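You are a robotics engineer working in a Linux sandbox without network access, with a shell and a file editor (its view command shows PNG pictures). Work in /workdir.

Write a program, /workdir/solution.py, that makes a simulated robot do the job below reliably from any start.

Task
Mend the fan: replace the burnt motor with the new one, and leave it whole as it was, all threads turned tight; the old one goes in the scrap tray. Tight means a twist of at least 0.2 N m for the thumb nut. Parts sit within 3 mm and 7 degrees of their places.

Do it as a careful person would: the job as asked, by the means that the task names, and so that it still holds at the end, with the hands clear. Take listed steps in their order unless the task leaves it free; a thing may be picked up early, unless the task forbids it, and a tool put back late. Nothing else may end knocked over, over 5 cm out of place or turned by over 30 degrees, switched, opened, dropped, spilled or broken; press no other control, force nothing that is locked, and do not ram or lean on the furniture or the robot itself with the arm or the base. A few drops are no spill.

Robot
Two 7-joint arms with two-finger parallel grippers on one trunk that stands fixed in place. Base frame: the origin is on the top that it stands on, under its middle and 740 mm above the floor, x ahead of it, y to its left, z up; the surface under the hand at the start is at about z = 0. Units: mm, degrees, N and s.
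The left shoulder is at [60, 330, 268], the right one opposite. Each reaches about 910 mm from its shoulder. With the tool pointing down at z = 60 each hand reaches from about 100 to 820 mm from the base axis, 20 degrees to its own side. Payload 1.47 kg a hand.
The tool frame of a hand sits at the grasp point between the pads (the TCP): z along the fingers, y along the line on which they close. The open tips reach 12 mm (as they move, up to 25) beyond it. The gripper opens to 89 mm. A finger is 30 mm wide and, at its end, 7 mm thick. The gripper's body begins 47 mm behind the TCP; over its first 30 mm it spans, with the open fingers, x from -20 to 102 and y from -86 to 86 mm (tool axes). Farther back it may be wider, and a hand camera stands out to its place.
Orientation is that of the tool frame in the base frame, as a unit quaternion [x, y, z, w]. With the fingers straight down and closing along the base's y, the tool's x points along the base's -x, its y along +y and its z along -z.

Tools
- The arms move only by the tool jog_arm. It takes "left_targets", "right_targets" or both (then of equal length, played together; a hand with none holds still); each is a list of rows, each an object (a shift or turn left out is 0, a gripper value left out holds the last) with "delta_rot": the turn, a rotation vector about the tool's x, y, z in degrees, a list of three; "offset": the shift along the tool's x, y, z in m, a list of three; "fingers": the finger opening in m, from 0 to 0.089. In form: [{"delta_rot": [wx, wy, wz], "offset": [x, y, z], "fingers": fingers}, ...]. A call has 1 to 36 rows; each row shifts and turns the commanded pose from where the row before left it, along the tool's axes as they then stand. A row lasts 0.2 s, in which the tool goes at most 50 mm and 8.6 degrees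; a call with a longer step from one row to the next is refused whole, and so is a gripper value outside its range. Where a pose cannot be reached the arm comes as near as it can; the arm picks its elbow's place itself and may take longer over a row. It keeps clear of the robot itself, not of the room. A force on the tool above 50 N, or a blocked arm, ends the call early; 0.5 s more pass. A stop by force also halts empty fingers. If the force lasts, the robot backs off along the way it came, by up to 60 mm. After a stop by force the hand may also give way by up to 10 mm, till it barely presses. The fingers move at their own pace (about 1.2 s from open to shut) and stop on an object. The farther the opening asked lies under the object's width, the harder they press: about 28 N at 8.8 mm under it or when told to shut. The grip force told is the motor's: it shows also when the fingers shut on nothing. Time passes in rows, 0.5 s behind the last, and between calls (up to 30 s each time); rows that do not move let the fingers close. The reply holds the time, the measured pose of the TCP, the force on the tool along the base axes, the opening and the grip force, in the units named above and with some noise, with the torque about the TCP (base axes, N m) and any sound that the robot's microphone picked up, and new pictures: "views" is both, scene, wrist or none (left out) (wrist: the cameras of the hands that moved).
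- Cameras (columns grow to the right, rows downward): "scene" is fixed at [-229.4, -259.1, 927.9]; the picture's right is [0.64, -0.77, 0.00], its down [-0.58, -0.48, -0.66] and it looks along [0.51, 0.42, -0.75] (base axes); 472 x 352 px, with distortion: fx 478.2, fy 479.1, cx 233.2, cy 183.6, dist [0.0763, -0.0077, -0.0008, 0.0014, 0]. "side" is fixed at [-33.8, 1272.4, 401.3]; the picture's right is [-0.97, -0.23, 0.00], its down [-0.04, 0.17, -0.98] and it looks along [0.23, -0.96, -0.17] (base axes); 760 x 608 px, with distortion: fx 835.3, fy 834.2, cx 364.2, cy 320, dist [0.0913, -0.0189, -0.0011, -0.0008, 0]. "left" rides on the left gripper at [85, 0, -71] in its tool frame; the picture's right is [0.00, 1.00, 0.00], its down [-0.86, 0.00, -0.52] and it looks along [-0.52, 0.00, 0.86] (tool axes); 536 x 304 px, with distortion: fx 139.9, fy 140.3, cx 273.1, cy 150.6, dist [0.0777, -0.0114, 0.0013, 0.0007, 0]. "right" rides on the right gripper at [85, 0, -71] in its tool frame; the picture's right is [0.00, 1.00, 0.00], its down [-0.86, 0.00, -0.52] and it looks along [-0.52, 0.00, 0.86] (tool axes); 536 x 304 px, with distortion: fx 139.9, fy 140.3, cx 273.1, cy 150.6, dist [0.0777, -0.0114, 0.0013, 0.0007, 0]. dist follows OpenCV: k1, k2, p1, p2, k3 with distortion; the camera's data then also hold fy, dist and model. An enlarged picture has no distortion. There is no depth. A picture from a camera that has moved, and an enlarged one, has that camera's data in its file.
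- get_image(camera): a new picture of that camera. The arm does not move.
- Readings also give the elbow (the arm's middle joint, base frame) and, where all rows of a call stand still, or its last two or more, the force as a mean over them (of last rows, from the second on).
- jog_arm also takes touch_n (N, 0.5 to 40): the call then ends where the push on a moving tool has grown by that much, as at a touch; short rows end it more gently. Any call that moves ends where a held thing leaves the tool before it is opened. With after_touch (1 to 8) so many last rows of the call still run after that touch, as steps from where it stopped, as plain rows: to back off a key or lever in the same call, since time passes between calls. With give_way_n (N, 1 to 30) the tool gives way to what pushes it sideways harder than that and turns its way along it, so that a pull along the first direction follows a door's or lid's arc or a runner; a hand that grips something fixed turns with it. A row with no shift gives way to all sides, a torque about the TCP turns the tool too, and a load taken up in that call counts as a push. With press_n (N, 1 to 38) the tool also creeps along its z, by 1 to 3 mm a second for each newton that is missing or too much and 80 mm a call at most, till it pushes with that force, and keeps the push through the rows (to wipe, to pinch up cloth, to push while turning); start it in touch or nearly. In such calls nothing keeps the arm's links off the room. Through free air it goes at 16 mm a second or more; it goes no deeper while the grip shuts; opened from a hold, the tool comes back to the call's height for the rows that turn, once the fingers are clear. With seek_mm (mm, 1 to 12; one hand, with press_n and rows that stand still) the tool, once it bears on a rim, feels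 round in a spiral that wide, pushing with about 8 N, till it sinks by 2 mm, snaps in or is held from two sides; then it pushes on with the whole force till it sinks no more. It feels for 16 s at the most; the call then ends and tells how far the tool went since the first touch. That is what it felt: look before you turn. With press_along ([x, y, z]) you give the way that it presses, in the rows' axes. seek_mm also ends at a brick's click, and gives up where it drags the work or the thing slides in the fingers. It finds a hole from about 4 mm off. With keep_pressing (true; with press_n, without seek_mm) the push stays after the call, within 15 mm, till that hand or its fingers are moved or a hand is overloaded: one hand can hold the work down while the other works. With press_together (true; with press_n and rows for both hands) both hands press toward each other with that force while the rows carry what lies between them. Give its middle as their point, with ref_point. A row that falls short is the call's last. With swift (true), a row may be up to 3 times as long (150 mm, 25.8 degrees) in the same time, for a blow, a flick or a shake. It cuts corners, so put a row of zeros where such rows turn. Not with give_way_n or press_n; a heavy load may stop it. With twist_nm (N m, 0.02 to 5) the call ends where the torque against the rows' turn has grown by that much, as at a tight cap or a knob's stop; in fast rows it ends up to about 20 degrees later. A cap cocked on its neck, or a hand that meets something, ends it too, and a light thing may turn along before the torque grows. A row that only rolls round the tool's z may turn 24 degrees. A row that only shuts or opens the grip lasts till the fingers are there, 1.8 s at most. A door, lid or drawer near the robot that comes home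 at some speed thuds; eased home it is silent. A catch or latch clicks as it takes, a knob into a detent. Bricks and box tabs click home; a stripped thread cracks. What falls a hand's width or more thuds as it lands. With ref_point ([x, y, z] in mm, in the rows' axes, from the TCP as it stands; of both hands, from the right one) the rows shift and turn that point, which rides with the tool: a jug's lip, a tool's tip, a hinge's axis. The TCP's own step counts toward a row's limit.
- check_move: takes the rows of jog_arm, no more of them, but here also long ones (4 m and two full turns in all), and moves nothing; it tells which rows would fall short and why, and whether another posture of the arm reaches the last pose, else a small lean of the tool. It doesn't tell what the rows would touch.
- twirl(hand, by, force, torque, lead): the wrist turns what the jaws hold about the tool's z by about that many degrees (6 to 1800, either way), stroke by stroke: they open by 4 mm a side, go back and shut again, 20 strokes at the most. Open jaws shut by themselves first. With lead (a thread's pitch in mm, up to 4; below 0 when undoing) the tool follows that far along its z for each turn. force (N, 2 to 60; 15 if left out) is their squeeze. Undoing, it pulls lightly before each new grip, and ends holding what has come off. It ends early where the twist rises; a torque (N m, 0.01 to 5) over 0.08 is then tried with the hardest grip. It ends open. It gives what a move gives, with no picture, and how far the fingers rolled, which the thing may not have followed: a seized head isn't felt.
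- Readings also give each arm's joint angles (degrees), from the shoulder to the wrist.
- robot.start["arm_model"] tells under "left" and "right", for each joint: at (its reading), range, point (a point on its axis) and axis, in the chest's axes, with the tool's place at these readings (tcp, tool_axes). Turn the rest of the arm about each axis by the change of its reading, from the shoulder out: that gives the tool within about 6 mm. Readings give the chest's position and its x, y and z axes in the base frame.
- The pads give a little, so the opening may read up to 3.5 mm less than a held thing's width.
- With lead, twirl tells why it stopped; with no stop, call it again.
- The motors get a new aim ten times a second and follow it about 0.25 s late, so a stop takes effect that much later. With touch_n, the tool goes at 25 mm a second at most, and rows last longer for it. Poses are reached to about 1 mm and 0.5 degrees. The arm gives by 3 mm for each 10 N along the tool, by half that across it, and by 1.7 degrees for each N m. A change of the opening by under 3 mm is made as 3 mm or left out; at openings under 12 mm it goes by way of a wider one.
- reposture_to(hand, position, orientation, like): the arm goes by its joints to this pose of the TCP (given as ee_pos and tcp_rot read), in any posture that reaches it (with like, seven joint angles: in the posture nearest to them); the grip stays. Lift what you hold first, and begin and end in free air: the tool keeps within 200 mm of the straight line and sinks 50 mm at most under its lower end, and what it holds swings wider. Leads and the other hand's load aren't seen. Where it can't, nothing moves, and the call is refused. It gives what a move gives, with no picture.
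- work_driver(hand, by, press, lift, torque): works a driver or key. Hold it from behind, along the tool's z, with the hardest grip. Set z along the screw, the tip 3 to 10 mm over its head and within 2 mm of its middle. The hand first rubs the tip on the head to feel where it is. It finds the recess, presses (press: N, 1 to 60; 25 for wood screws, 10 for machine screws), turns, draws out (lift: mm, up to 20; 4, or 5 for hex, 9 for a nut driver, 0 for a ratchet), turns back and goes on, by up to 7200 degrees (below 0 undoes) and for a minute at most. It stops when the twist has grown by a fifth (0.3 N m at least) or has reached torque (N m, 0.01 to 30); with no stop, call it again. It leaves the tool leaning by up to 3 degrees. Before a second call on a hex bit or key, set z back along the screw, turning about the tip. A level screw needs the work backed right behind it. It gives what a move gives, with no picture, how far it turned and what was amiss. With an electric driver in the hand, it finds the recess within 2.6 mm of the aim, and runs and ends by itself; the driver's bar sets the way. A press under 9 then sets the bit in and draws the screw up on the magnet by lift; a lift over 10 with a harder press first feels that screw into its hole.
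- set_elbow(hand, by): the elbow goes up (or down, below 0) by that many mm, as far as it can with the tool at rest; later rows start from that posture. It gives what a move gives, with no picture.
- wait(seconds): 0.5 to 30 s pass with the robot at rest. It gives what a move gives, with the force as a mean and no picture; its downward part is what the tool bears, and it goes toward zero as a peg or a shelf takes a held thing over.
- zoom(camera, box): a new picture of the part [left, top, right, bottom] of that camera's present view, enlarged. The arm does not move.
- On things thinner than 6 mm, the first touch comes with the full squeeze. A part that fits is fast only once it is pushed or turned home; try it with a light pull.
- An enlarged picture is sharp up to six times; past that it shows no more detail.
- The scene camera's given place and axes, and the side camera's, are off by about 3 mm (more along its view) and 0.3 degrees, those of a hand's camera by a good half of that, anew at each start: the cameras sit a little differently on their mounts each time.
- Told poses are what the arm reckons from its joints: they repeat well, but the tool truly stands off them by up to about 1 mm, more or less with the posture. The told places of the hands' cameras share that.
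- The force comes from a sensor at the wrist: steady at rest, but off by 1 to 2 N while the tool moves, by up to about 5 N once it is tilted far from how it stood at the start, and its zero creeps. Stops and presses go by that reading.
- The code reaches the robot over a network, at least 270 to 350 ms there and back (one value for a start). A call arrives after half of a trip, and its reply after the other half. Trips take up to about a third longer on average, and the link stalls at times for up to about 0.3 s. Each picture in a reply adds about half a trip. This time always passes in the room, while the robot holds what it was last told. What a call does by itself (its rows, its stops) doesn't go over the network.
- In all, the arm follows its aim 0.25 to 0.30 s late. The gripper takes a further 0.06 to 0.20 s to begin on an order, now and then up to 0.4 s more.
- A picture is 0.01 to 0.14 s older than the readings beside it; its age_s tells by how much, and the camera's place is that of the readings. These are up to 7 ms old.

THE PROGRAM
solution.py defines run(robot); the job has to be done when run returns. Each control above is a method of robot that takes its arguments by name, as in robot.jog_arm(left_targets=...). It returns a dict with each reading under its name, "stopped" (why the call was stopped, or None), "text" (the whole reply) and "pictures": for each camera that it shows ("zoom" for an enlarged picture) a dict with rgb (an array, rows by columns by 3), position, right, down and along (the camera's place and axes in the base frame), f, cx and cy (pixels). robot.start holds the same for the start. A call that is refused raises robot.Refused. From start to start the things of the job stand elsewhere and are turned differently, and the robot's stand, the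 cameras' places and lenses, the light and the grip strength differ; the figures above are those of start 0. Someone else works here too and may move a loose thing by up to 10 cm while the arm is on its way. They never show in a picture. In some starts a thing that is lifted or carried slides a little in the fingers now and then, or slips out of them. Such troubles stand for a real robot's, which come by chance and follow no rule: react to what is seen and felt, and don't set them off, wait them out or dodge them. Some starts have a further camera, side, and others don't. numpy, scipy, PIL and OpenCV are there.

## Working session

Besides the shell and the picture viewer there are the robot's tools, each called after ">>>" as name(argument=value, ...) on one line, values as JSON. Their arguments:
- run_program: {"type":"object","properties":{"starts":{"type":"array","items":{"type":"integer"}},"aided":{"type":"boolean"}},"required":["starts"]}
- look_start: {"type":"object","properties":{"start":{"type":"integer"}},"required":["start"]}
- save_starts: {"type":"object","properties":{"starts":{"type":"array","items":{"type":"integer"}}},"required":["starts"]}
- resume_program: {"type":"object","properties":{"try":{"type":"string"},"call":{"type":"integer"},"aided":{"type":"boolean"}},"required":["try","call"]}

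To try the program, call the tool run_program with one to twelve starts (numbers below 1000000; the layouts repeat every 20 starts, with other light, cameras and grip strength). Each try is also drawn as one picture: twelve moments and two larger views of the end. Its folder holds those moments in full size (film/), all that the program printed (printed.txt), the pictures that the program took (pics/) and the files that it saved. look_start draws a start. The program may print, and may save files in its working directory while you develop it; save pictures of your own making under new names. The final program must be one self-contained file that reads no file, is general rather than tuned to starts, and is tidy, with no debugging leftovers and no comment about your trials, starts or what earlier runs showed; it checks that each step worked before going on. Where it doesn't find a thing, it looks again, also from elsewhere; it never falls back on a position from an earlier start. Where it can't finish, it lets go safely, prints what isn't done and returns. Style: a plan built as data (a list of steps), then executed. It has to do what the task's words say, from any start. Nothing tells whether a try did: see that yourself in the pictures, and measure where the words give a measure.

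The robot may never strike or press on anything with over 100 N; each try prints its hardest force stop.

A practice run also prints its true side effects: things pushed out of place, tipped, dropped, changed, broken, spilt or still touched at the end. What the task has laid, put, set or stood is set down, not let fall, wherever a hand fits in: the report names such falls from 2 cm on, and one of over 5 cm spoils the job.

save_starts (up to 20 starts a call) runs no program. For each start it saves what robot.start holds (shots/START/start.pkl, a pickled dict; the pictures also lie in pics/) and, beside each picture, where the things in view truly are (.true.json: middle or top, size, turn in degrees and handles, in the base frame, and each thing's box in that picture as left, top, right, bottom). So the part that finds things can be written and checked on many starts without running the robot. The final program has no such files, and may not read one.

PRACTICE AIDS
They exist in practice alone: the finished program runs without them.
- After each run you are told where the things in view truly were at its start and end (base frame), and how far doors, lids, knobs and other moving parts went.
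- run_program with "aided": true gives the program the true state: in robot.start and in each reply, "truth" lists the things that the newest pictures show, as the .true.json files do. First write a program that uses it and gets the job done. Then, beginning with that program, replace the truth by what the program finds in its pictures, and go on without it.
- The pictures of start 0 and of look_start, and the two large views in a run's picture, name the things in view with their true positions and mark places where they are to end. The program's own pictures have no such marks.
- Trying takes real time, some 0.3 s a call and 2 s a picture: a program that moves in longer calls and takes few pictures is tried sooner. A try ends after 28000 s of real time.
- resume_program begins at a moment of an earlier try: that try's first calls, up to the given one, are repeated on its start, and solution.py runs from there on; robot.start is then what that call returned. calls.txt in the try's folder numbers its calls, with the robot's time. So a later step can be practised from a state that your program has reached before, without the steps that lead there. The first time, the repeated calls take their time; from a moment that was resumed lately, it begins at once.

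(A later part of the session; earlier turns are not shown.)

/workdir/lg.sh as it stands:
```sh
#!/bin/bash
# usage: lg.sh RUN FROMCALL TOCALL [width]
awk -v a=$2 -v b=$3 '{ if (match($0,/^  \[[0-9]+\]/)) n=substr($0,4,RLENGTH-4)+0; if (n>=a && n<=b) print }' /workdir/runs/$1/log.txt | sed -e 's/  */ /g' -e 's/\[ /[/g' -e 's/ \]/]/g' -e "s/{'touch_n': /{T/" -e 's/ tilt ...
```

```bash
cd /workdir && for s in 0 5 10; do echo "##### $s"; grep "^==\|^!!\|    grip \|hunt \|found \|TEST" runs/034_start$s/log.txt | cut -c1-190 | uniq | head -70; done
```

```text
##### 0
== survey ['leaflet', 'tray', 'frame', 'new motor'] call 0 real 0 cpu 0
== calibrate ['frame'] call 11 real 16 cpu 2
== take_off ['guard'] call 30 real 54 cpu 4
    grip guard cost 6.5 left makeshift False short 0.0 tool [180.9 109.9 136.3] y-96.1 l180.0
== note_yaw ['wheel'] call 72 real 201 cpu 7
== take_off ['wheel'] call 75 real 208 cpu 8
    grip wheel cost 5.9 right makeshift False short 0.0 tool [180.  110.1 114.3] y72.4 l180.0
== note_layout ['burnt motor', 'bridge', 'first nut', 'second nut'] call 103 real 265 cpu 9
== unscrew ['first nut'] call 106 real 270 cpu 10
    grip first nut cost 17.6 right makeshift False short 0.0 tool [180.5  56.5  79.9] y83.9 l180.0
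== unscrew ['second nut'] call 189 real 643 cpu 12
    grip second nut cost 18.0 right makeshift False short 0.0 tool [181.  164.8  79.9] y83.8 l180.0
== take_off ['bridge'] call 272 real 1008 cpu 14
    grip bridge cost 12.3 right makeshift False short 0.0 tool [181.3 111.1  69.2] y54.0 l180.0
== take_off ['grommet'] call 297 real 1067 cpu 15
    grip grommet cost 8.5 right makeshift False short 0.0 tool [181.5 111.8  64.9] y143.9 l180.0
== scrap ['burnt motor'] call 321 real 1121 cpu 16
    grip burnt motor cost 17.6 right makeshift False short 0.0 tool [203.5 111.2  42.8] y-180.0 l160.0
== put_in ['new motor'] call 343 real 1178 cpu 19
    grip new motor cost 11.0 right makeshift False short 0.0 tool [320.7 283.5  30.5] y0.0 l180.0
!! Beginning a step again: the right hand did not get to its place
    grip new motor cost 13.9 right makeshift False short 0.0 tool [321.3 281.6  30.5] y-153.4 l180.0
!! Beginning a step again: the fingers met something on their way to the new motor
    hunt new motor last [318.3 295.7   0. ] y-73.2
    found new motor table [320.3 294.4   0. ] y-73.4 mid [324.1 281.4  41.1] cpu 2 TRUE [([320.0, 281.0, 41.0], 0)]
    grip new motor cost 14.2 right makeshift False short 0.0 tool [324.3 280.9  38.1] y0.0 l180.0
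== put_in ['grommet'] call 401 real 1284 cpu 25
    grip grommet cost 12.2 right makeshift False short 0.0 tool [ 299.1 -115.6   26.9] y0.0 l180.0
!! Beginning a step again: the fingers missed the grommet
    hunt grommet last [ 299.7 -114.8    0. ] y0.0
    found grommet table [ 366.9 -184.     0. ] y113.1 mid [ 366.9 -184.     7.4] cpu 9 TRUE [([366.0, -184.0, 7.0], 0)]
    grip grommet cost 11.4 right makeshift False short 0.0 tool [ 366.9 -184.    26.9] y0.0 l180.0
== put_in ['bridge'] call 449 real 1391 cpu 35
    grip bridge cost 16.1 right makeshift False short 0.0 tool [341.5 -52.8  29.2] y180.0 l180.0
    TEST DROP ('bridge', 'put_in') 100 0 0
!! Beginning a step again: the bridge slipped out of the fingers
    hunt bridge last [341.9 -52.8  99.6] y-134.9
    found bridge table [366.1 -31.9   0. ] y-161.2 mid [366.1 -31.9   6.2] cpu 2 TRUE [([365.0, -33.0, 6.0], 0)]
    grip bridge cost inf None
!! Beginning a step again: no hand can get at the bridge
    hunt bridge last [366.1 -31.9   0. ] y-161.2
    found bridge table [366.2 -31.9   0. ] y-161.2 mid [366.2 -31.9   6.2] cpu 1 TRUE [([365.0, -33.0, 6.0], 0)]
    grip bridge cost inf None
!! Beginning a step again: no hand can get at the bridge
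    hunt bridge last [366.2 -31.9   0. ] y-161.2
    found bridge table [366.3 -32.    0. ] y-161.2 mid [366.3 -32.    6.2] cpu 1 TRUE [([365.0, -33.0, 6.0], 0)]
    grip bridge cost inf None
!! Beginning a step again: no hand can get at the bridge
    hunt bridge last [366.3 -32.    0. ] y-161.2
    found bridge table [366.1 -31.8   0. ] y-161.2 mid [366.1 -31.8   6.2] cpu 1 TRUE [([365.0, -33.0, 6.0], 0)]
    grip bridge cost inf None
!! Beginning a step again: no hand can get at the bridge
    hunt bridge last [366.1 -31.8   0. ] y-161.2
    found bridge table [366.  -31.9   0. ] y-161.2 mid [366.  -31.9   6.3] cpu 1 TRUE [([365.0, -33.0, 6.0], 0)]
    grip bridge cost inf None
!! Beginning a step again: no hand can get at the bridge
    hunt bridge last [366.  -31.9   0. ] y-161.2
    found bridge table [366.2 -31.8   0. ] y-161.2 mid [366.2 -31.8   6.2] cpu 1 TRUE [([365.0, -33.0, 6.0], 0)]
    grip bridge cost inf None
!! Beginning a step again: no hand can get at the bridge
    hunt bridge last [366.2 -31.8   0. ] y-161.2
    found bridge table [366.1 -31.9   0. ] y-161.2 mid [366.1 -31.9   6.2] cpu 1 TRUE [([365.0, -33.0, 6.0], 0)]
    grip bridge cost inf None
!! Giving up: no hand can get at the bridge
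!! Not done: put in bridge; screw on first nut; screw on second nut; put in wheel; snap on guard; clear hands
##### 5
== survey ['leaflet', 'tray', 'frame', 'new motor'] call 0 real 0 cpu 0
== calibrate ['frame'] call 11 real 18 cpu 2
== take_off ['guard'] call 31 real 61 cpu 4
    grip guard cost 9.0 left makeshift False short 0.0 tool [180.3 159.9 136.3] y101.7 l180.0
== note_yaw ['wheel'] call 73 real 213 cpu 7
== take_off ['wheel'] call 76 real 222 cpu 8
    grip wheel cost 6.0 right makeshift False short 0.0 tool [180.  160.6 114.3] y-179.6 l180.0
== note_layout ['burnt motor', 'bridge', 'first nut', 'second nut'] call 104 real 280 cpu 10
== unscrew ['first nut'] call 107 real 286 cpu 11
    grip first nut cost 17.8 right makeshift False short 0.0 tool [180.1 105.7  79.9] y-168.2 l180.0
== unscrew ['second nut'] call 190 real 659 cpu 14
    grip second nut cost 21.3 right makeshift False short 0.0 tool [180.2 214.1  79.9] y-108.3 l180.0
!! Beginning a step again: the second nut is not where it was
    hunt second nut last [ 446. -248.    0.] y-90.0
    found second nut table [ 445.6 -248.8    0. ] y59.3 mid [ 445.6 -248.8    8.2] cpu 9 TRUE [([446.0, -248.0, 9.0], 0), ([362.0, -227.0, 9.0], 0)]
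== take_off ['bridge'] call 284 real 1069 cpu 38
    grip bridge cost 12.4 right makeshift False short 0.0 tool [180.4 159.7  69.2] y161.9 l180.0
== take_off ['grommet'] call 310 real 1139 cpu 39
    grip grommet cost 8.6 right makeshift False short 0.0 tool [180.4 160.   64.9] y-108.2 l180.0
    TEST DROP ('grommet', 'take_off') 60 0 0
!! Beginning a step again: the grommet slipped out of the fingers
    hunt grommet last [180.7 160.1 148.2] y0.0
    found grommet fan [180.6 159.8  38. ] y0.1 mid [180.6 159.8  45.4] cpu 21 TRUE [([181.0, 160.0, 45.0], 0)]
    grip grommet cost 8.6 right makeshift False short 0.0 tool [180.6 159.8  64.9] y-108.1 l180.0
== scrap ['burnt motor'] call 363 real 1291 cpu 62
    grip burnt motor cost 18.4 right makeshift False short 0.0 tool [202.3 159.7  42.7] y-179.9 l160.0
== put_in ['new motor'] call 386 real 1338 cpu 66
    grip new motor cost 40.7 left makeshift False short 0.0 tool [194.6 413.6  29.4] y-146.5 l160.0
!! Beginning a step again: the grommet is not where it was
    hunt grommet last [ 509.4 -249.     0. ] y-90.0
  [439] REFUSED reposture_to it found no way there; nothing moved [('position', [489.58, 403.43, 354.86]), ('like', [52.96, -8.92, -61.45, 99.92, 0.05, 88.8, 34.82]), ('orientation', [0.93, 
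  [440] REFUSED reposture_to it found no way there; nothing moved [('position', [489.58, 403.43, 354.86]), ('like', [52.96, -8.92, -61.45, 99.92, 0.05, 88.8, 34.82]), ('orientation', [0.93, 
  [441] REFUSED reposture_to it found no way there; nothing moved [('position', [485.23, 380.25, 356.02]), ('like', [54.46, -10.01, -57.56, 100.49, -4.02, 89.88, 34.92]), ('orientation', [0.
  [442] REFUSED reposture_to it found no way there; nothing moved [('position', [492.87, 326.5, 358.61]), ('like', [57.7, -14.61, -62.16, 104.94, 12.18, 84.69, 35.02]), ('orientation', [0.92
  [447] REFUSED reposture_to it found no way there; nothing moved [('position', [436.91, 612.33, 391.69]), ('like', [100.0, 0.0, -136.87, 90.0, 0.0, 90.0, 50.0]), ('orientation', [0.73, 0.69
  [447] REFUSED reposture_to it found no way there; nothing moved [('position', [463.1, 494.7, 364.81]), ('like', [76.1, 10.9, -106.89, 95.96, 11.05, 93.59, 30.52]), ('orientation', [0.86, 0
    found grommet table [ 509.7 -249.1    0. ] y142.5 mid [ 509.7 -249.1    7.4] cpu 32 TRUE [([509.0, -249.0, 7.0], 0)]
!! Beginning a step again: the grommet is not where it was
    hunt grommet last [ 509.7 -249.1    0. ] y142.5
    found grommet table [ 509.6 -249.     0. ] y152.8 mid [ 509.6 -249.     7.4] cpu 24 TRUE [([509.0, -249.0, 7.0], 0)]
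  [495] REFUSED reposture_to it found no way there; nothing moved [('position', [522.5, 325.75, 205.0]), ('like', [-3.82, 1.95, -4.52, 119.65, 22.45, 63.26, 70.63]), ('orientation', [0.7, 0.
!! Beginning a step again: the grommet is not where it was
    hunt grommet last [ 509.6 -249.     0. ] y152.8
  [536] REFUSED reposture_to it found no way there; nothing moved [('position', [489.66, 403.77, 353.13]), ('like', [54.81, -8.92, -63.25, 99.87, -0.1, 88.9, 35.02]), ('orientation', [0.93, 
  [537] REFUSED reposture_to it found no way there; nothing moved [('position', [489.66, 403.77, 353.13]), ('like', [54.81, -8.92, -63.25, 99.87, -0.1, 88.9, 35.02]), ('orientation', [0.93, 
  [538] REFUSED reposture_to it found no way there; nothing moved [('position', [485.28, 380.59, 353.43]), ('like', [56.31, -9.91, -59.41, 100.49, -4.12, 89.98, 35.02]), ('orientation', [0.9
  [539] REFUSED reposture_to it found no way there; nothing moved [('position', [493.19, 326.75, 353.62]), ('like', [59.5, -14.31, -64.11, 105.04, 12.23, 84.74, 35.02]), ('orientation', [0.9
  [544] REFUSED reposture_to it found no way there; nothing moved [('position', [436.91, 612.33, 391.69]), ('like', [100.0, 0.0, -136.87, 90.0, 0.0, 90.0, 50.0]), ('orientation', [0.73, 0.69
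  [544] REFUSED reposture_to it found no way there; nothing moved [('position', [463.42, 493.95, 366.13]), ('like', [77.03, 9.96, -107.02, 95.6, 10.11, 93.77, 31.4]), ('orientation', [0.86, 
    found grommet table [ 510.  -248.6    0. ] y-135.4 mid [ 510.  -248.6    7.4] cpu 37 TRUE [([509.0, -249.0, 7.0], 0)]
!! Beginning a step again: the grommet is not where it was
    hunt grommet last [ 510.  -248.6    0. ] y-135.4
  [592] REFUSED reposture_to it found no way there; nothing moved [('position', [489.43, 403.61, 354.43]), ('like', [53.76, -8.97, -62.15, 99.87, -0.15, 88.9, 34.97]), ('orientation', [0.93,
  [593] REFUSED reposture_to it found no way there; nothing moved [('position', [489.43, 403.61, 354.43]), ('like', [53.76, -8.97, -62.15, 99.87, -0.15, 88.9, 34.97]), ('orientation', [0.93,
  [594] REFUSED reposture_to it found no way there; nothing moved [('position', [485.21, 380.78, 356.55]), ('like', [55.31, -10.16, -58.26, 100.34, -4.32, 90.03, 35.12]), ('orientation', [0.
  [595] REFUSED reposture_to it found no way there; nothing moved [('position', [492.95, 327.24, 356.61]), ('like', [58.45, -14.51, -62.96, 104.94, 12.03, 84.74, 35.07]), ('orientation', [0.
  [600] REFUSED reposture_to it found no way there; nothing moved [('position', [436.91, 612.33, 391.69]), ('like', [100.0, 0.0, -136.87, 90.0, 0.0, 90.0, 50.0]), ('orientation', [0.73, 0.69
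  [600] REFUSED reposture_to it found no way there; nothing moved [('position', [463.17, 494.43, 365.79]), ('like', [77.33, 9.53, -107.07, 95.58, 9.7, 93.76, 31.84]), ('orientation', [0.85, 
    found grommet table [ 509.7 -249.1    0. ] y120.3 mid [ 509.7 -249.1    7.4] cpu 42 TRUE [([509.0, -249.0, 7.0], 0)]
!! Beginning a step again: the grommet is not where it was
    hunt grommet last [ 509.7 -249.1    0. ] y120.3
  [652] REFUSED reposture_to it found no way there; nothing moved [('position', [489.59, 403.76, 351.95]), ('like', [54.51, -8.77, -63.05, 100.02, 0.0, 88.8, 34.92]), ('orientation', [0.93, 
  [653] REFUSED reposture_to it found no way there; nothing moved [('position', [489.59, 403.76, 351.95]), ('like', [54.51, -8.77, -63.05, 100.02, 0.0, 88.8, 34.92]), ('orientation', [0.93, 
  [654] REFUSED reposture_to it found no way there; nothing moved [('position', [485.19, 380.56, 352.24]), ('like', [56.01, -9.76, -59.21, 100.64, -4.02, 89.88, 34.92]), ('orientation', [0.9
  [655] REFUSED reposture_to it found no way there; nothing moved [('position', [493.16, 326.75, 352.57]), ('like', [59.2, -14.16, -63.91, 105.19, 12.33, 84.64, 34.92]), ('orientation', [0.9
  [660] REFUSED reposture_to it found no way there; nothing moved [('position', [436.91, 612.33, 391.69]), ('like', [100.0, 0.0, -136.87, 90.0, 0.0, 90.0, 50.0]), ('orientation', [0.73, 0.69
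  [660] REFUSED reposture_to it found no way there; nothing moved [('position', [462.63, 494.44, 365.54]), ('like', [76.73, 9.53, -106.5, 95.49, 9.68, 93.98, 31.81]), ('orientation', [0.85, 
    found grommet table [ 509.8 -248.9    0. ] y139.3 mid [ 509.8 -248.9    7.4] cpu 45 TRUE [([509.0, -249.0, 7.0], 0)]
!! Beginning a step again: the grommet is not where it was
    hunt grommet last [ 509.8 -248.9    0. ] y139.3
##### 10
== survey ['leaflet', 'tray', 'frame', 'new motor'] call 0 real 0 cpu 0
== calibrate ['frame'] call 10 real 17 cpu 2
== take_off ['guard'] call 30 real 59 cpu 4
    grip guard cost 5.4 left makeshift False short 0.0 tool [178.9  59.2 136.3] y89.0 l180.0
== note_yaw ['wheel'] call 73 real 209 cpu 7
== take_off ['wheel'] call 79 real 221 cpu 8
    grip wheel cost 4.7 left makeshift False short 0.0 tool [181.1  62.  114.3] y-12.2 l180.0
    TEST DROP ('wheel', 'take_off') 15 0 0
!! Beginning a step again: the wheel slipped out of the fingers
    hunt wheel last [180.8  62.3 103.5] y71.6
    found wheel fan [180.8  62.3  70. ] y71.6 mid [182.1  63.   84.7] cpu 46 TRUE [([181.0, 61.0, 86.0], 0)]
    grip wheel cost 4.7 left makeshift False short 0.0 tool [180.8  62.3 114.3] y-12.2 l180.0
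== note_layout ['burnt motor', 'bridge', 'first nut', 'second nut'] call 126 real 407 cpu 56
== unscrew ['first nut'] call 129 real 414 cpu 58
    grip first nut cost 17.4 left makeshift False short 0.0 tool [181.1   8.1  79.9] y179.3 l180.0
== unscrew ['second nut'] call 212 real 812 cpu 62
    grip second nut cost 18.8 right makeshift False short 0.0 tool [180.7 115.5  79.9] y-60.7 l180.0
== take_off ['bridge'] call 302 real 1176 cpu 65
    grip bridge cost 12.2 right makeshift False short 0.0 tool [180.3  60.7  69.2] y-30.6 l180.0
!! Beginning a step again: the first nut is not where it was
    hunt first nut last [ 299.2 -105.6    0. ] y-45.0
  [320] REFUSED reposture_to it found no way there; nothing moved [('position', [518.57, -437.33, 391.72]), ('like', [100.0, 0.0, -113.14, 90.0, 0.0, 90.0, 50.0]), ('orientation', [0.85, -0.
    found first nut table [ 299. -105.    0.] y32.3 mid [ 299.  -105.     8.2] cpu 9 TRUE [([152.0, 191.0, 9.0], 0), ([299.0, -104.0, 9.0], 0)]
!! Beginning a step again: the first nut is not where it was
    hunt first nut last [ 299. -105.    0.] y32.3
  [344] REFUSED reposture_to it found no way there; nothing moved [('position', [518.57, -437.33, 391.72]), ('like', [100.0, 0.0, -113.14, 90.0, 0.0, 90.0, 50.0]), ('orientation', [0.85, -0.
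    found first nut table [ 299.2 -105.1    0. ] y52.1 mid [ 299.2 -105.1    8.2] cpu 8 TRUE [([152.0, 191.0, 9.0], 0), ([299.0, -104.0, 9.0], 0)]
  [362] REFUSED reposture_to it found no way there; nothing moved [('position', [477.76, -312.65, 272.4]), ('like', [50.16, -11.62, -48.55, 117.28, 0.55, 74.84, 55.75]), ('orientation', [0.8
  [362] REFUSED reposture_to it found no way there; nothing moved [('position', [450.92, -333.64, 298.66]), ('like', [48.23, -19.61, -46.4, 118.14, -4.82, 79.86, 58.44]), ('orientation', [0.
  [363] REFUSED reposture_to it found no way there; nothing moved [('position', [473.5, -326.14, 358.94]), ('like', [50.16, -12.47, -48.55, 103.49, 0.55, 89.48, 55.75]), ('orientation', [0.8
  [364] REFUSED reposture_to it found no way there; nothing moved [('position', [464.3, -420.46, 348.66]), ('like', [42.53, -9.88, -53.99, 102.18, 0.06, 91.23, 55.1]), ('orientation', [0.84,
  [364] REFUSED reposture_to it found no way there; nothing moved [('position', [476.88, -325.75, 258.27]), ('like', [55.26, -10.15, -54.59, 117.23, -1.29, 75.17, 57.46]), ('orientation', [0
  [364] REFUSED reposture_to it found no way there; nothing moved [('position', [450.69, -334.11, 298.63]), ('like', [54.04, -19.26, -50.51, 116.3, -7.34, 82.27, 62.79]), ('orientation', [0.
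  [365] REFUSED reposture_to it found no way there; nothing moved [('position', [474.92, -322.72, 346.14]), ('like', [55.75, -10.97, -53.3, 103.45, -0.43, 89.77, 57.34]), ('orientation', [0.
  [366] REFUSED reposture_to it found no way there; nothing moved [('position', [465.85, -417.88, 339.2]), ('like', [49.16, -8.78, -59.55, 101.99, -1.32, 91.62, 56.99]), ('orientation', [0.8
  [366] REFUSED reposture_to it found no way there; nothing moved [('position', [477.86, -310.82, 273.91]), ('like', [37.37, -9.3, -38.76, 117.08, 7.14, 75.37, 50.19]), ('orientation', [0.89
  [366] REFUSED reposture_to it found no way there; nothing moved [('position', [450.56, -334.65, 299.03]), ('like', [35.86, -16.22, -38.47, 118.1, 2.73, 79.87, 51.45]), ('orientation', [0.8
  [367] REFUSED reposture_to it found no way there; nothing moved [('position', [473.17, -333.2, 360.64]), ('like', [36.88, -10.12, -40.05, 103.3, 6.28, 89.97, 50.31]), ('orientation', [0.89
  [368] REFUSED reposture_to it found no way there; nothing moved [('position', [462.2, -427.91, 350.47]), ('like', [30.65, -7.83, -46.74, 101.94, 5.49, 91.72, 49.91]), ('orientation', [0.83
  [368] REFUSED reposture_to it found no way there; nothing moved [('position', [382.96, -229.96, 205.0]), ('like', [48.45, -27.81, -28.54, 144.06, -14.68, 61.61, 74.84]), ('orientation', [0
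  [368] REFUSED reposture_to it found no way there; nothing moved [('position', [450.62, -335.14, 299.2]), ('like', [60.0, -19.72, -54.85, 114.78, -9.8, 84.36, 66.53]), ('orientation', [0.88
  [369] REFUSED reposture_to it found no way there; nothing moved [('position', [465.79, -300.81, 341.42]), ('like', [63.44, -11.75, -54.56, 103.81, -5.76, 91.58, 59.01]), ('orientation', [0
!! Beginning a step again: the first nut is not where it was
    hunt first nut last [ 299.2 -105.1    0. ] y52.1
    found first nut table [ 299.9 -104.7    0. ] y100.1 mid [ 299.9 -104.7    8.2] cpu 8 TRUE [([152.0, 191.0, 9.0], 0), ([299.0, -104.0, 9.0], 0)]
  [394] REFUSED reposture_to it found no way there; nothing moved [('position', [477.56, -310.43, 271.3]), ('like', [55.26, -12.42, -53.0, 117.13, -0.25, 75.04, 56.4]), ('orientation', [0.89
  [394] REFUSED reposture_to it found no way there; nothing moved [('position', [450.82, -333.41, 298.41]), ('like', [52.74, -20.92, -50.08, 117.81, -6.19, 80.38, 59.47]), ('orientation', [0
  [395] REFUSED reposture_to it found no way there; nothing moved [('position', [473.74, -326.13, 357.09]), ('like', [55.26, -13.27, -53.0, 103.34, -0.25, 89.68, 56.4]), ('orientation', [0.8
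!! Beginning a step again: the first nut is not where it was
    hunt first nut last [ 299.9 -104.7    0. ] y100.1
  [403] REFUSED reposture_to it found no way there; nothing moved [('position', [518.57, -437.33, 391.72]), ('like', [100.0, 0.0, -113.14, 90.0, 0.0, 90.0, 50.0]), ('orientation', [0.85, -0.
    found first nut table [ 300.4 -105.7    0. ] y112.4 mid [ 300.4 -105.7    8.2] cpu 8 TRUE [([152.0, 191.0, 9.0], 0), ([299.0, -104.0, 9.0], 0)]
  [421] REFUSED reposture_to it found no way there; nothing moved [('position', [477.38, -310.45, 281.23]), ('like', [49.61, -13.02, -46.9, 117.13, -0.85, 75.04, 56.8]), ('orientation', [0.8
  [421] REFUSED reposture_to it found no way there; nothing moved [('position', [450.81, -333.63, 298.42]), ('like', [47.4, -20.51, -45.15, 119.15, -5.8, 78.78, 58.63]), ('orientation', [0.8
!! Beginning a step again: the first nut is not where it was
    hunt first nut last [ 300.4 -105.7    0. ] y112.4
  [429] REFUSED reposture_to it found no way there; nothing moved [('position', [518.57, -437.33, 391.72]), ('like', [100.0, 0.0, -113.14, 90.0, 0.0, 90.0, 50.0]), ('orientation', [0.85, -0.
    found first nut table [ 299.4 -104.8    0. ] y72.8 mid [ 299.4 -104.8    8.2] cpu 8 TRUE [([152.0, 191.0, 9.0], 0), ([299.0, -104.0, 9.0], 0)]
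  [446] REFUSED reposture_to it found no way there; nothing moved [('position', [477.4, -311.09, 279.76]), ('like', [49.01, -12.67, -46.55, 117.18, -0.55, 74.99, 56.45]), ('orientation', [0.
  [446] REFUSED reposture_to it found no way there; nothing moved [('position', [450.78, -333.62, 298.41]), ('like', [46.91, -20.18, -44.82, 119.03, -5.49, 78.91, 58.37]), ('orientation', [0
!! Beginning a step again: the first nut is not where it was
    hunt first nut last [ 299.4 -104.8    0. ] y72.8
  [454] REFUSED reposture_to it found no way there; nothing moved [('position', [518.57, -437.33, 391.72]), ('like', [100.0, 0.0, -113.14, 90.0, 0.0, 90.0, 50.0]), ('orientation', [0.85, -0.
    found first nut table [ 299.8 -105.     0. ] y102.6 mid [ 299.8 -105.     8.2] cpu 8 TRUE [([152.0, 191.0, 9.0], 0), ([299.0, -104.0, 9.0], 0)]
  [472] REFUSED reposture_to it found no way there; nothing moved [('position', [477.49, -311.78, 277.14]), ('like', [49.21, -12.22, -47.15, 117.18, 0.0, 74.99, 56.1]), ('orientation', [0.89
  [472] REFUSED reposture_to it found no way there; nothing moved [('position', [450.72, -333.55, 298.63]), ('like', [47.2, -19.89, -45.28, 118.67, -5.08, 79.31, 58.32]), ('orientation', [0.
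!! Beginning a step again: the first nut is not where it was
    hunt first nut last [ 299.8 -105.     0. ] y102.6
  [480] REFUSED reposture_to it found no way there; nothing moved [('position', [518.57, -437.33, 391.72]), ('like', [100.0, 0.0, -113.14, 90.0, 0.0, 90.0, 50.0]), ('orientation', [0.85, -0.
    found first nut table [ 299.3 -104.7    0. ] y59.0 mid [ 299.3 -104.7    8.2] cpu 9 TRUE [([152.0, 191.0, 9.0], 0), ([299.0, -104.0, 9.0], 0)]
```

```bash
cd /workdir && ./lg.sh 034_start10 300 322 210 | cut -c1-210; echo ----; ./lg.sh 034_start10 336 346 210
```

```text
 [300] t=700 r jog_12 {T12} p=[151.9 190.3 73.4] y75 l0.0 F=[0.5 0.4 -0.3] T=-0.02 w=37.1 g=0.1 j=[77 23 4 114 -2 43 6] 
 [301] t=703 r jog_7 p=[152.3 189.9 205.1] y75 l0.0 F=[-0.1 0.6 -0.4] T=-0.01 w=37.1 g=0.0 j=[75 12 5 106 -1 62 6] 
 fit confirm #302 second nut s=0.89 like=1.00 [151.8 190. 0.] y-45.0 d=[-0.2 -0. 0.] [0. 0. 0.] ERR [-0.2 -1. 0.] -0.0
== take_off ['bridge'] call 302 real 1176 cpu 65
 grip bridge cost 12.2 right makeshift False short 0.0 tool [180.3 60.7 69.2] y-30.6 l180.0
 [303] t=705 r repo {'LIKE': [73, -10, 0, 132, 0, 58, -17]} p=[180. 60.2 204.9] y90 l0.2 F=[0.2 0.8 -0.3] T=-0.02 w=37.1 g=0.1 j=[69 -10 4 132 1 58 -18] 
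 [304] t=707 r jog_2 [0.046] p=[180. 60.3 204.9] y90 l0.1 F=[0.6 0.6 -0.2] T=-0.01 w=45.8 g=0.1 j=[69 -10 4 132 1 58 -18] 
 fit confirm #306 frame s=0.98 like=0.88 [179.9 60.1 0.] y0.5 d=[-0.3 -0.6 0.] [0. -0. 0.2] ERR [-1.1 -0.9 0.] -0.5
 [307] t=709 r jog_3 p=[180. 60.5 91.7] y90 l0.3 F=[0.1 1. -0.2] T=-0.01 w=45.8 g=0.1 j=[68 2 5 140 0 38 -17] 
 [308] t=711 r jog_6 {T6} p=[179.5 60. 69.3] y90 l0.1 F=[0.4 0.7 -0.3] T=-0.01 w=45.8 g=0.1 j=[68 5 5 141 -1 34 -17] 
 [309] t=712 r jog_1 p=[179.5 60.1 69.6] y90 l0.1 F=[0.5 0.5 -0.2] T=-0.01 w=45.8 g=0.1 j=[68 4 5 141 -1 34 -17] 
 [310] t=714 r jog_2 [0.0] p=[179.5 60.1 69.6] y90 l0.1 F=[0.4 0.1 0.8] T=-0.01 w=33.9 g=28.2 j=[68 4 5 141 -1 34 -17] 
 [311] t=719 r jog_20 {T9} p=[179.6 60.5 116.9] y90 l0.2 F=[0.3 0.7 -1.2] T=-0.02 w=33.9 g=28.1 j=[68 -2 5 139 0 43 -18] 
 [312] t=721 r jog_6 {T12} p=[179.8 60.2 140.3] y90 l0.1 F=[0.6 0.9 -0.9] T=-0.02 w=33.9 g=28.2 j=[67 -5 6 138 0 47 -18] 
 [313] t=723 r jog_4 p=[179.9 60. 204.9] y90 l0.1 F=[0.4 0.6 -1.] T=-0.01 w=33.9 g=27.8 j=[67 -10 6 132 1 58 -18] 
 [314] t=725 r repo p=[179.7 60.1 379.5] y90 l0.3 F=[0.3 0.7 -1.5] T=-0.02 w=33.9 g=27.8 j=[65 -13 7 105 1 87 -19] 
 [315] t=728 r repo p=[383.1 -230.2 379.8] y-45 l0.1 F=[0.5 1. -1.4] T=-0.01 w=33.9 g=27.8 j=[17 -26 0 117 0 89 62] 
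 [316] t=729 r repo p=[383.4 -229.8 205.4] y-45 l0.3 F=[0.3 0.7 -0.9] T=-0.01 w=33.9 g=27.6 j=[16 -24 1 144 1 60 62] 
 fit confirm #319 first nut s=0.00 like=0.09 [299.2 -105.6 0.] y-45.0 d=[0. 0. 0.] [0. 0. 0.] ERR [0.2 -1.6 0.] -0.0
!! Beginning a step again: the first nut is not where it was
 hunt first nut last [299.2 -105.6 0.] y-45.0
 [320] t=734 r repo {'LIKE': [58, -12, -56, 117, 0, 75, 56]} p=[477.9 -310.1 265.3] y-53 l11.5 F=[0.3 1.3 -1.6] T=0.01 w=33.9 g=28.4 j=[54 -11 -52 117 2 75 55] 
 [320] REFUSED reposture_to it found no way there; nothing moved [('position', [518.57, -437.33, 391.72]), ('like', [100.0, 0.0, -113.14, 90.0, 0.0, 90.0, 50.0]), ('orientation', [0.85, -0.52, 0.0, 0.0])] right
 [321] t=736 r repo {'LIKE': [70, -12, -72, 103, -5, 86, 58]} p=[498. -374.9 329.8] y-58 l8.0 F=[0.7 0.8 -1.4] T=0.01 w=33.9 g=27.6 j=[66 -10 -69 103 -3 86 56] 
 [322] t=738 r repo {'LIKE': [100, 0, -113, 90, 0, 90, 50]} p=[518.6 -437.4 392.4] y-63 l0.3 F=[0.5 0.5 -1.1] T=-0.01 w=33.9 g=28.0 j=[81 2 -96 90 2 90 48] 
----
 [336] t=775 l repo p=[301.2 -103.3 379.4] y150 l0.1 F=[0.5 -0.2 -0.5] T=0.02 w=36.4 g=0.1 j=[51 5 11 87 -1 89 -148] 
 [337] t=778 l repo {'LIKE': [69, 5, -62, 100, 11, 92, -49]} p=[483.9 224.1 306.1] y-55 l15.0 F=[0.7 -0.6 -0.5] T=0.01 w=36.4 g=0.2 j=[62 4 -54 100 10 91 -48] 
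 [338] t=781 l repo {'LIKE': [100, 0, -130, 90, 0, 90, 50]} p=[469.3 562.4 391.5] y80 l0.2 F=[0.1 0.1 0.] T=0.01 w=36.4 g=0.1 j=[75 0 -105 90 0 90 50] 
 [339] t=783 r repo {'LIKE': [49, -11, -48, 117, 1, 75, 55]} p=[476.9 -313.5 268.7] y-54 l10.3 F=[0.3 0.9 -1.2] T=0.01 w=33.9 g=27.7 j=[46 -11 -45 118 2 74 55] 
 [340] t=785 r repo p=[383. -230.1 204.5] y-45 l0.1 F=[0.4 0.7 -0.9] T=-0.01 w=33.9 g=27.9 j=[16 -24 1 145 1 60 62] 
 fit confirm #343 first nut s=0.00 like=0.09 [299. -105. 0.] y32.3 d=[0. 0. 0.] [0. 0. 0.] ERR [-0. -1. 0.] 0.3
!! Beginning a step again: the first nut is not where it was
 hunt first nut last [299. -105. 0.] y32.3
 [344] t=790 r repo {'LIKE': [58, -12, -56, 117, 0, 75, 56]} p=[478.1 -310.1 265.9] y-53 l11.6 F=[0.4 1.3 -1.3] T=0.02 w=33.9 g=27.6 j=[54 -11 -53 117 2 75 55] 
 [344] REFUSED reposture_to it found no way there; nothing moved [('position', [518.57, -437.33, 391.72]), ('like', [100.0, 0.0, -113.14, 90.0, 0.0, 90.0, 50.0]), ('orientation', [0.85, -0.52, 0.0, 0.0])] right
 [345] t=792 r repo {'LIKE': [70, -12, -72, 103, -5, 86, 58]} p=[498.2 -374.4 329.6] y-58 l8.2 F=[0.6 1. -1.6] T=0.02 w=33.9 g=28.0 j=[65 -9 -69 103 -2 86 55] 
 [346] t=794 r repo {'LIKE': [100, 0, -113, 90, 0, 90, 50]} p=[518.9 -437.4 392.3] y-63 l0.2 F=[0.4 0.6 -1.] T=-0.01 w=33.9 g=27.8 j=[83 1 -97 90 1 90 49] 
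```

```bash
cd /workdir && ./lg.sh 034_start0 343 385 200 | cut -c1-200
```

```text
 [344] t=754 r repo {'LIKE': [41, 5, 0, 104, 3, 81, 32]} p=[398.3 -17.4 262.8] y8 l10.3 F=[0.3 0.6 -0.2] T=0.01 w=57.7 g=0.1 j=[35 5 7 104 2 81 33] 
 [345] t=756 r repo p=[320.3 283.3 204.5] y17 l0.3 F=[0. -0.3 -0.2] T=0.00 w=57.7 g=0.1 j=[66 44 2 58 -1 79 51] 
 [346] t=758 r jog_2 [0.082] p=[320.8 283.5 205.] y17 l0.2 F=[0. -0.3 0.1] T=0.00 w=81.6 g=0.0 j=[66 44 2 58 -1 79 51] 
 fit confirm #348 new motor s=0.88 like=0.91 [317.4 294.7 0.] y-73.7 d=[0.6 -1.7 0.] [0. 0. -0.6] ERR [0.2 -0.8 0.] 0.3
 [349] t=761 r jog_3 p=[321.7 281.4 125.2] y16 l0.2 F=[0.1 -0.3 0.] T=0.00 w=81.6 g=0.0 j=[66 45 2 69 -1 66 51] 
 fit confirm #350 new motor s=0.84 like=0.96 [317.5 294.5 0.] y-73.6 d=[0.2 -0.2 0.] [0. 0. 0.1] ERR [0.4 -0.9 0.] 0.4
 [351] t=762 r jog_1 p=[321.2 281.4 106.1] y16 l0.1 F=[0.3 -0.3 0.1] T=-0.01 w=81.6 g=0.1 j=[66 46 2 70 -1 64 51] 
 [352] t=767 r jog_19 {T6} p=[322.2 282.7 35.2] y16 l0.5 F=[0.1 -1.2 5.3] T=0.01 w=81.6 g=0.1 j=[66 51 2 73 -2 55 51] 
 [353] t=768 r jog_1 p=[322.1 282.7 35.2] y16 l0.5 F=[-0.2 -1.2 5.] T=0.00 w=81.6 g=0.1 j=[66 51 2 73 -2 55 51] 
 [354] t=770 r jog_1 p=[322.1 283.2 35.1] y16 l0.9 F=[-0.2 -1.7 10.9] T=0.00 w=81.6 g=0.1 j=[66 51 2 73 -2 55 51] 
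 [355] t=771 r jog_1 p=[322.3 284. 35.4] y16 l0.1 F=[-0.3 -1.6 16.7] T=-0.03 w=81.6 g=0.1 j=[66 52 2 72 -2 56 52] 
!! Beginning a step again: the right hand did not get to its place
 [356] t=774 r jog_12 {T12} p=[319.8 279.7 66.9] y16 l1.3 F=[-0.1 -0.1 -0.1] T=0.00 w=81.6 g=0.0 j=[66 50 2 70 -2 62 52] 
 [357] t=776 r jog_7 p=[320.3 282.5 195.1] y16 l1.4 F=[0. -0.4 -0.4] T=0.00 w=81.6 g=0.0 j=[66 45 2 57 -2 80 52] 
 grip new motor cost 13.9 right makeshift False short 0.0 tool [321.3 281.6 30.5] y-153.4 l180.0
 [358] t=782 r repo {'LIKE': [67, 43, 0, 59, 0, 78, -130]} p=[322. 281.7 205.1] y-164 l0.2 F=[0. -0.3 -0.2] T=0.00 w=81.6 g=0.1 j=[65 43 4 58 -3 78 -128] 
 fit confirm #360 new motor s=0.83 like=0.86 [317.8 295.3 0.] y-74.3 d=[0.3 0.8 0.] [0. 0. -0.7] ERR [0.7 0.8 0.] -0.3
 [361] t=784 r jog_3 p=[321.9 282.6 125.3] y-164 l0.0 F=[0.5 0.1 0.] T=-0.01 w=81.6 g=0.0 j=[65 45 2 68 -2 67 -128] 
 fit confirm #362 new motor s=0.85 like=0.82 [318.3 295.7 0.] y-73.2 d=[0.5 0.4 0.] [0. 0. 1.2] ERR [1.2 1.2 0.] 0.8
 [363] t=786 r jog_1 p=[322. 283.3 105.8] y-163 l0.1 F=[0.2 -0.1 0.2] T=0.00 w=81.6 g=0.2 j=[65 46 3 69 -2 64 -129] 
 [364] t=791 r jog_19 {T6} p=[322.7 283.4 35.3] y-163 l0.6 F=[0. -0.4 -0.1] T=0.00 w=81.6 g=0.0 j=[64 52 4 73 -3 55 -128] @19 TOUCH 
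!! Beginning a step again: the fingers met something on their way to the new motor
 [365] t=795 r jog_12 {T12} p=[322.5 282.5 79.9] y-163 l0.3 F=[0.1 -0.4 -0.2] T=-0.01 w=81.6 g=0.1 j=[64 48 4 70 -4 62 -128] 
 [366] t=797 r jog_7 p=[322.7 282.9 204.5] y-163 l0.3 F=[0.1 -0.4 -0.3] T=0.00 w=81.6 g=0.1 j=[64 44 6 58 -4 79 -128] 
 hunt new motor last [318.3 295.7 0.] y-73.2
 [367] t=800 r repo p=[321.9 282.8 204.9] y150 l0.2 F=[-0.1 -0.4 -0.4] T=-0.01 w=81.6 g=0.0 j=[67 43 -1 59 0 78 -83] 
 [369] t=805 r repo p=[322.5 282.7 204.9] y0 l0.0 F=[0. -0.3 -0.1] T=-0.01 w=81.6 g=0.1 j=[68 43 -1 58 1 78 66] 
 look_round [322.2 282.8 0.] 170 [368, 370]
 search ['NEW_MOTOR'] [(0.96, [318.0, 295.0], -67), (0.41, [244.0, 139.0], -70), (0.23, [300.0, 247.0], 20)]
 [371] t=808 r repo p=[323.9 282.7 204.9] y0 l0.0 F=[-0.1 -0.1 -0.1] T=-0.02 w=81.6 g=0.1 j=[67 44 -1 58 1 78 66] 
 [373] t=812 r repo p=[323.8 282.4 204.9] y150 l0.0 F=[0.1 -0.1 0.] T=-0.01 w=81.6 g=0.0 j=[65 43 3 58 -2 78 -82] 
 look_round [323.6 282.4 41.1] 98 [372, 374]
 found new motor table [320.3 294.4 0.] y-73.4 mid [324.1 281.4 41.1] cpu 2 TRUE [([320.0, 281.0, 41.0], 0)]
 grip new motor cost 14.2 right makeshift False short 0.0 tool [324.3 280.9 38.1] y0.0 l180.0
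 [375] t=816 r repo p=[324. 281.2 205.4] y107 l0.0 F=[0. -0.2 -0.2] T=-0.01 w=81.6 g=0.0 j=[66 43 1 59 -1 78 -40] 
 [376] t=818 r jog_2 [0.058] p=[324.3 281.1 205.3] y107 l0.0 F=[0. -0.3 -0.1] T=-0.01 w=57.7 g=0.1 j=[66 43 1 59 -1 78 -40] 
 fit confirm #378 new motor s=0.92 like=0.92 [318. 294.6 0.] y-74.1 d=[-2.3 0.2 0.] [0. 0. -0.8] ERR [1.8 0.1 0.] -0.1
 [379] t=820 r jog_3 p=[321.5 281.1 125.4] y106 l0.2 F=[0.1 -0.3 -0.1] T=0.00 w=57.7 g=0.1 j=[66 45 1 69 -1 66 -38] 
 fit confirm #380 new motor s=0.90 like=0.81 [318.4 294.6 0.] y-74.1 d=[0.4 0. 0.] [0. 0. 0.] ERR [2.2 0.2 0.] -0.1
 [381] t=822 r jog_1 p=[322.6 280.8 113.4] y106 l0.0 F=[0. -0.1 0.3] T=-0.01 w=57.7 g=0.1 j=[66 46 1 70 -1 65 -38] 
 [382] t=827 r jog_19 {T6} p=[322.2 280.8 37.9] y106 l0.2 F=[0.3 -0.4 0.1] T=0.00 w=57.7 g=0.0 j=[66 51 2 73 -2 56 -38] 
 [383] t=828 r jog_1 p=[322.3 281. 38.4] y106 l0.0 F=[0.2 -0.5 0.] T=0.00 w=57.7 g=0.1 j=[66 51 2 73 -2 56 -38] 
 [384] t=830 r jog_2 [0.0] p=[322.2 280.9 38.4] y106 l0.2 F=[0.4 -0.6 -0.1] T=-0.01 w=46.0 g=27.3 j=[65 51 2 73 -2 56 -38] 
 [385] t=833 r jog_12 {T12} p=[322.3 281.2 82.7] y106 l0.2 F=[0. -0.3 -3.3] T=-0.01 w=46.0 g=26.9 j=[65 48 2 71 -2 61 -38] 
```

```bash
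cd /workdir && ./lg.sh 034_start5 268 274 190; echo ----; ./lg.sh 034_start5 404 414 170; echo ---; ./lg.sh 034_start5 434 450 330 | sed -e 's/F=\[[^]]*\] T=[^ ]* //' -e "s/('orientation', [^)]*)//" -e 's/it found no way there; nothing moved//'
```

```text
 [268] t=604 r jog_6 p=[445.7 -248.1 72.5] y-90 l0.2 F=[-0.1 0.2 -0.4] T=0.01 w=24.4 g=28.3 j=[10 2 2 144 0 34 102] 
 [269] t=606 r jog_7 {T4} p=[446.3 -247.9 39.6] y-90 l0.2 F=[0. -0.1 -0.3] T=0.01 w=24.4 g=27.9 j=[10 7 2 145 -1 28 102] 
 [270] t=609 r jog_14 {T2.5} p=[446. -248.2 27.8] y-90 l0.2 F=[0.1 0.1 0.3] T=0.00 w=24.4 g=28.2 j=[10 9 2 145 -1 26 103] @10 TOUCH 
 [271] t=611 r jog_2 [0.0368] p=[446. -248.2 27.8] y-90 l0.2 F=[-0.1 0.1 0.] T=-0.01 w=36.3 g=0.1 j=[10 9 2 145 -1 26 103] 
 [272] t=614 r jog_12 {T12} p=[445.9 -247.7 73.] y-90 l0.2 F=[-0.1 -0.2 -0.3] T=-0.01 w=36.3 g=0.0 j=[10 2 2 144 0 34 102] 
 [273] t=616 r jog_7 p=[445.7 -247.5 205.] y-90 l0.2 F=[-0.3 -0.3 -0.4] T=0.01 w=36.3 g=0.0 j=[10 -13 2 134 1 58 102] 
 fit confirm #274 second nut s=0.76 like=0.02 [445.9 -247.7 0.] y-90.0 d=[-0.1 0.3 0.] [0. 0. 0.] ERR [-0.1 0.3 0.] 0.0
!! Beginning a step again: the second nut is not where it was
 hunt second nut last [446. -248. 0.] y-90.0
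----
 [407] t=898 l repo {'LIKE': [46, 1, -69, 105, 11, 76, 60]} p=[515.9 472.5 300.2] y86 l10.1 F=[0.3 -1.1 -3.1] T=0.00 w=70.8 g=27.6 j=[-8 0 -15 105 10 76 61] 
 [408] t=901 l repo {'LIKE': [100, 0, -137, 90, 0, 90, 50]} p=[437.1 612.4 391.2] y87 l0.2 F=[0. -0.9 -2.8] T=0.00 w=70.8 g=27.4 j=[-15 0 -22 90 0 90 50] 
 [409] t=903 r repo {'LIKE': [48, -2, -43, 106, -1, 74, 61]} p=[534.8 -295.8 302.1] y-56 l0.5 F=[0.1 -0.2 -0.4] T=0.01 w=57.5 g=0.1 j=[62 -2 -57 106 -2 75 61] 
 [410] t=905 r repo {'LIKE': [10, -1, 0, 122, 0, 59, 70]} p=[509.4 -248.5 204.8] y-60 l0.2 F=[0.2 0.3 0.] T=0.01 w=57.5 g=0.0 j=[21 -1 -11 122 0 59 70] 
 [412] t=907 r repo p=[456.9 -230.6 205.] y-90 l2.1 F=[0.1 0.3 -0.2] T=0.01 w=57.5 g=0.1 j=[13 -10 0 132 2 58 101] 
 [413] t=909 r repo p=[404.2 -210.9 204.9] y-120 l0.1 F=[0. 0.1 0.1] T=0.01 w=57.5 g=0.0 j=[2 -20 16 140 6 59 134] 
 look_round [509.4 -249. 0.] 170 [411, 414]
---
 [434] t=962 r repo p=[540.9 -205.9 205.1] y-60 l0.1 w=57.5 g=0.1 j=[14 6 0 113 0 60 74] 
 [436] t=964 r repo p=[506.2 -216. 205.] y-90 l0.1 w=57.5 g=0.0 j=[15 0 0 121 0 59 104] 
 look_round [506. -146. 78.] 37 [435, 437]
 look_round [494. -125. 42.] 37 []
 [438] t=974 r repo {'LIKE': [57, 0, -51, 106, 0, 75, 77]} p=[535. -280.9 297.2] y-71 l0.2 w=57.5 g=0.0 j=[10 0 -4 106 0 74 77] 
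 [439] t=977 r repo {'LIKE': [100, 0, -102, 90, 0, 90, 50]} p=[531. -350.8 391.5] y-52 l0.2 w=57.5 g=0.0 j=[6 0 -8 90 0 90 50] 
 [439] REFUSED reposture_to  [('position', [489.58, 403.43, 354.86]), ('like', [52.96, -8.92, -61.45, 99.92, 0.05, 88.8, 34.82]), ] left at [[86.1, -0.2, -122.9, 89.9, 0.1, 89.9, 49.8], [5.8, 0.0, -8.4, 90.0, 0.2, 89.9, 49.9]]
 [440] t=978 l repo p=[438.5 612.6 391.5] y87 l0.2 w=70.8 g=27.5 j=[86 0 -123 90 0 90 50] 
 [440] REFUSED reposture_to  [('position', [489.58, 403.43, 354.86]), ('like', [52.96, -8.92, -61.45, 99.92, 0.05, 88.8, 34.82]), ] left at [[86.1, -0.4, -122.8, 89.8, 0.0, 89.9, 50.0], [5.8, 0.0, -8.4, 90.1, 0.2, 89.9, 49.9]]
 [441] t=980 l repo p=[439. 613.2 391.5] y87 l0.2 w=70.8 g=27.3 j=[86 -1 -123 90 0 90 50] 
 [441] REFUSED reposture_to  [('position', [485.23, 380.25, 356.02]), ('like', [54.46, -10.01, -57.56, 100.49, -4.02, 89.88, 34.92]), ] left at [[86.2, -0.8, -122.6, 89.6, -0.3, 90.0, 50.2], [5.8, 0.0, -8.4, 90.1, 0.2, 89.9, 49.9]]
 [442] t=981 l repo p=[439.1 613.1 390.4] y87 l0.2 w=70.8 g=27.5 j=[86 -1 -123 90 0 90 50] 
 [442] REFUSED reposture_to  [('position', [492.87, 326.5, 358.61]), ('like', [57.7, -14.61, -62.16, 104.94, 12.18, 84.69, 35.02]), ] left at [[86.1, -0.7, -122.6, 89.8, -0.3, 89.8, 50.2], [5.8, 0.0, -8.4, 90.1, 0.2, 89.9, 49.9]]
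 [443] t=984 l repo {'LIKE': [62, -10, -69, 100, -2, 89, 37]} p=[491.5 400. 347.3] y43 l8.1 w=70.8 g=27.5 j=[58 -9 -66 100 -2 88 37] 
 [444] t=986 l repo p=[420.1 200.2 379.9] y0 l0.1 w=70.8 g=27.4 j=[37 -18 -14 110 -4 88 24] 
 [446] t=988 l repo p=[420.4 200.3 379.9] y0 l0.0 w=70.8 g=27.6 j=[37 -18 -14 110 -4 88 24] 
 [447] t=990 l repo {'LIKE': [70, -10, -71, 101, -6, 90, 37]} p=[489. 377.4 337.8] y37 l8.1 w=70.8 g=27.7 j=[66 -8 -69 100 -4 90 35] 
 [447] REFUSED reposture_to  [('position', [436.91, 612.33, 391.69]), ('like', [100.0, 0.0, -136.87, 90.0, 0.0, 90.0, 50.0]), ] left at [[66.2, -8.1, -69.1, 100.5, -4.1, 89.8, 35.0], [5.8, 0.0, -8.4, 90.1, 0.2, 89.9, 49.9]]
 [447] REFUSED reposture_to  [('position', [463.1, 494.7, 364.81]), ('like', [76.1, 10.9, -106.89, 95.96, 11.05, 93.59, 30.52]), ] left at [[66.2, -8.1, -69.1, 100.5, -4.1, 89.8, 35.0], [5.8, 0.0, -8.4, 90.1, 0.2, 89.9, 49.9]]
 [448] t=992 l repo p=[489.6 377.4 380.4] y37 l8.1 w=70.8 g=27.3 j=[66 -4 -71 92 -1 97 32] 
 [449] t=994 l repo {'LIKE': [100, 0, -137, 90, 0, 90, 50]} p=[436.5 613.3 391.6] y87 l0.1 w=70.8 g=27.6 j=[81 0 -118 90 0 90 50] 
 [450] t=996 r repo p=[508.9 -247.6 204.4] y-60 l0.1 w=57.5 g=0.1 j=[12 -1 -1 122 0 59 70] 
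```

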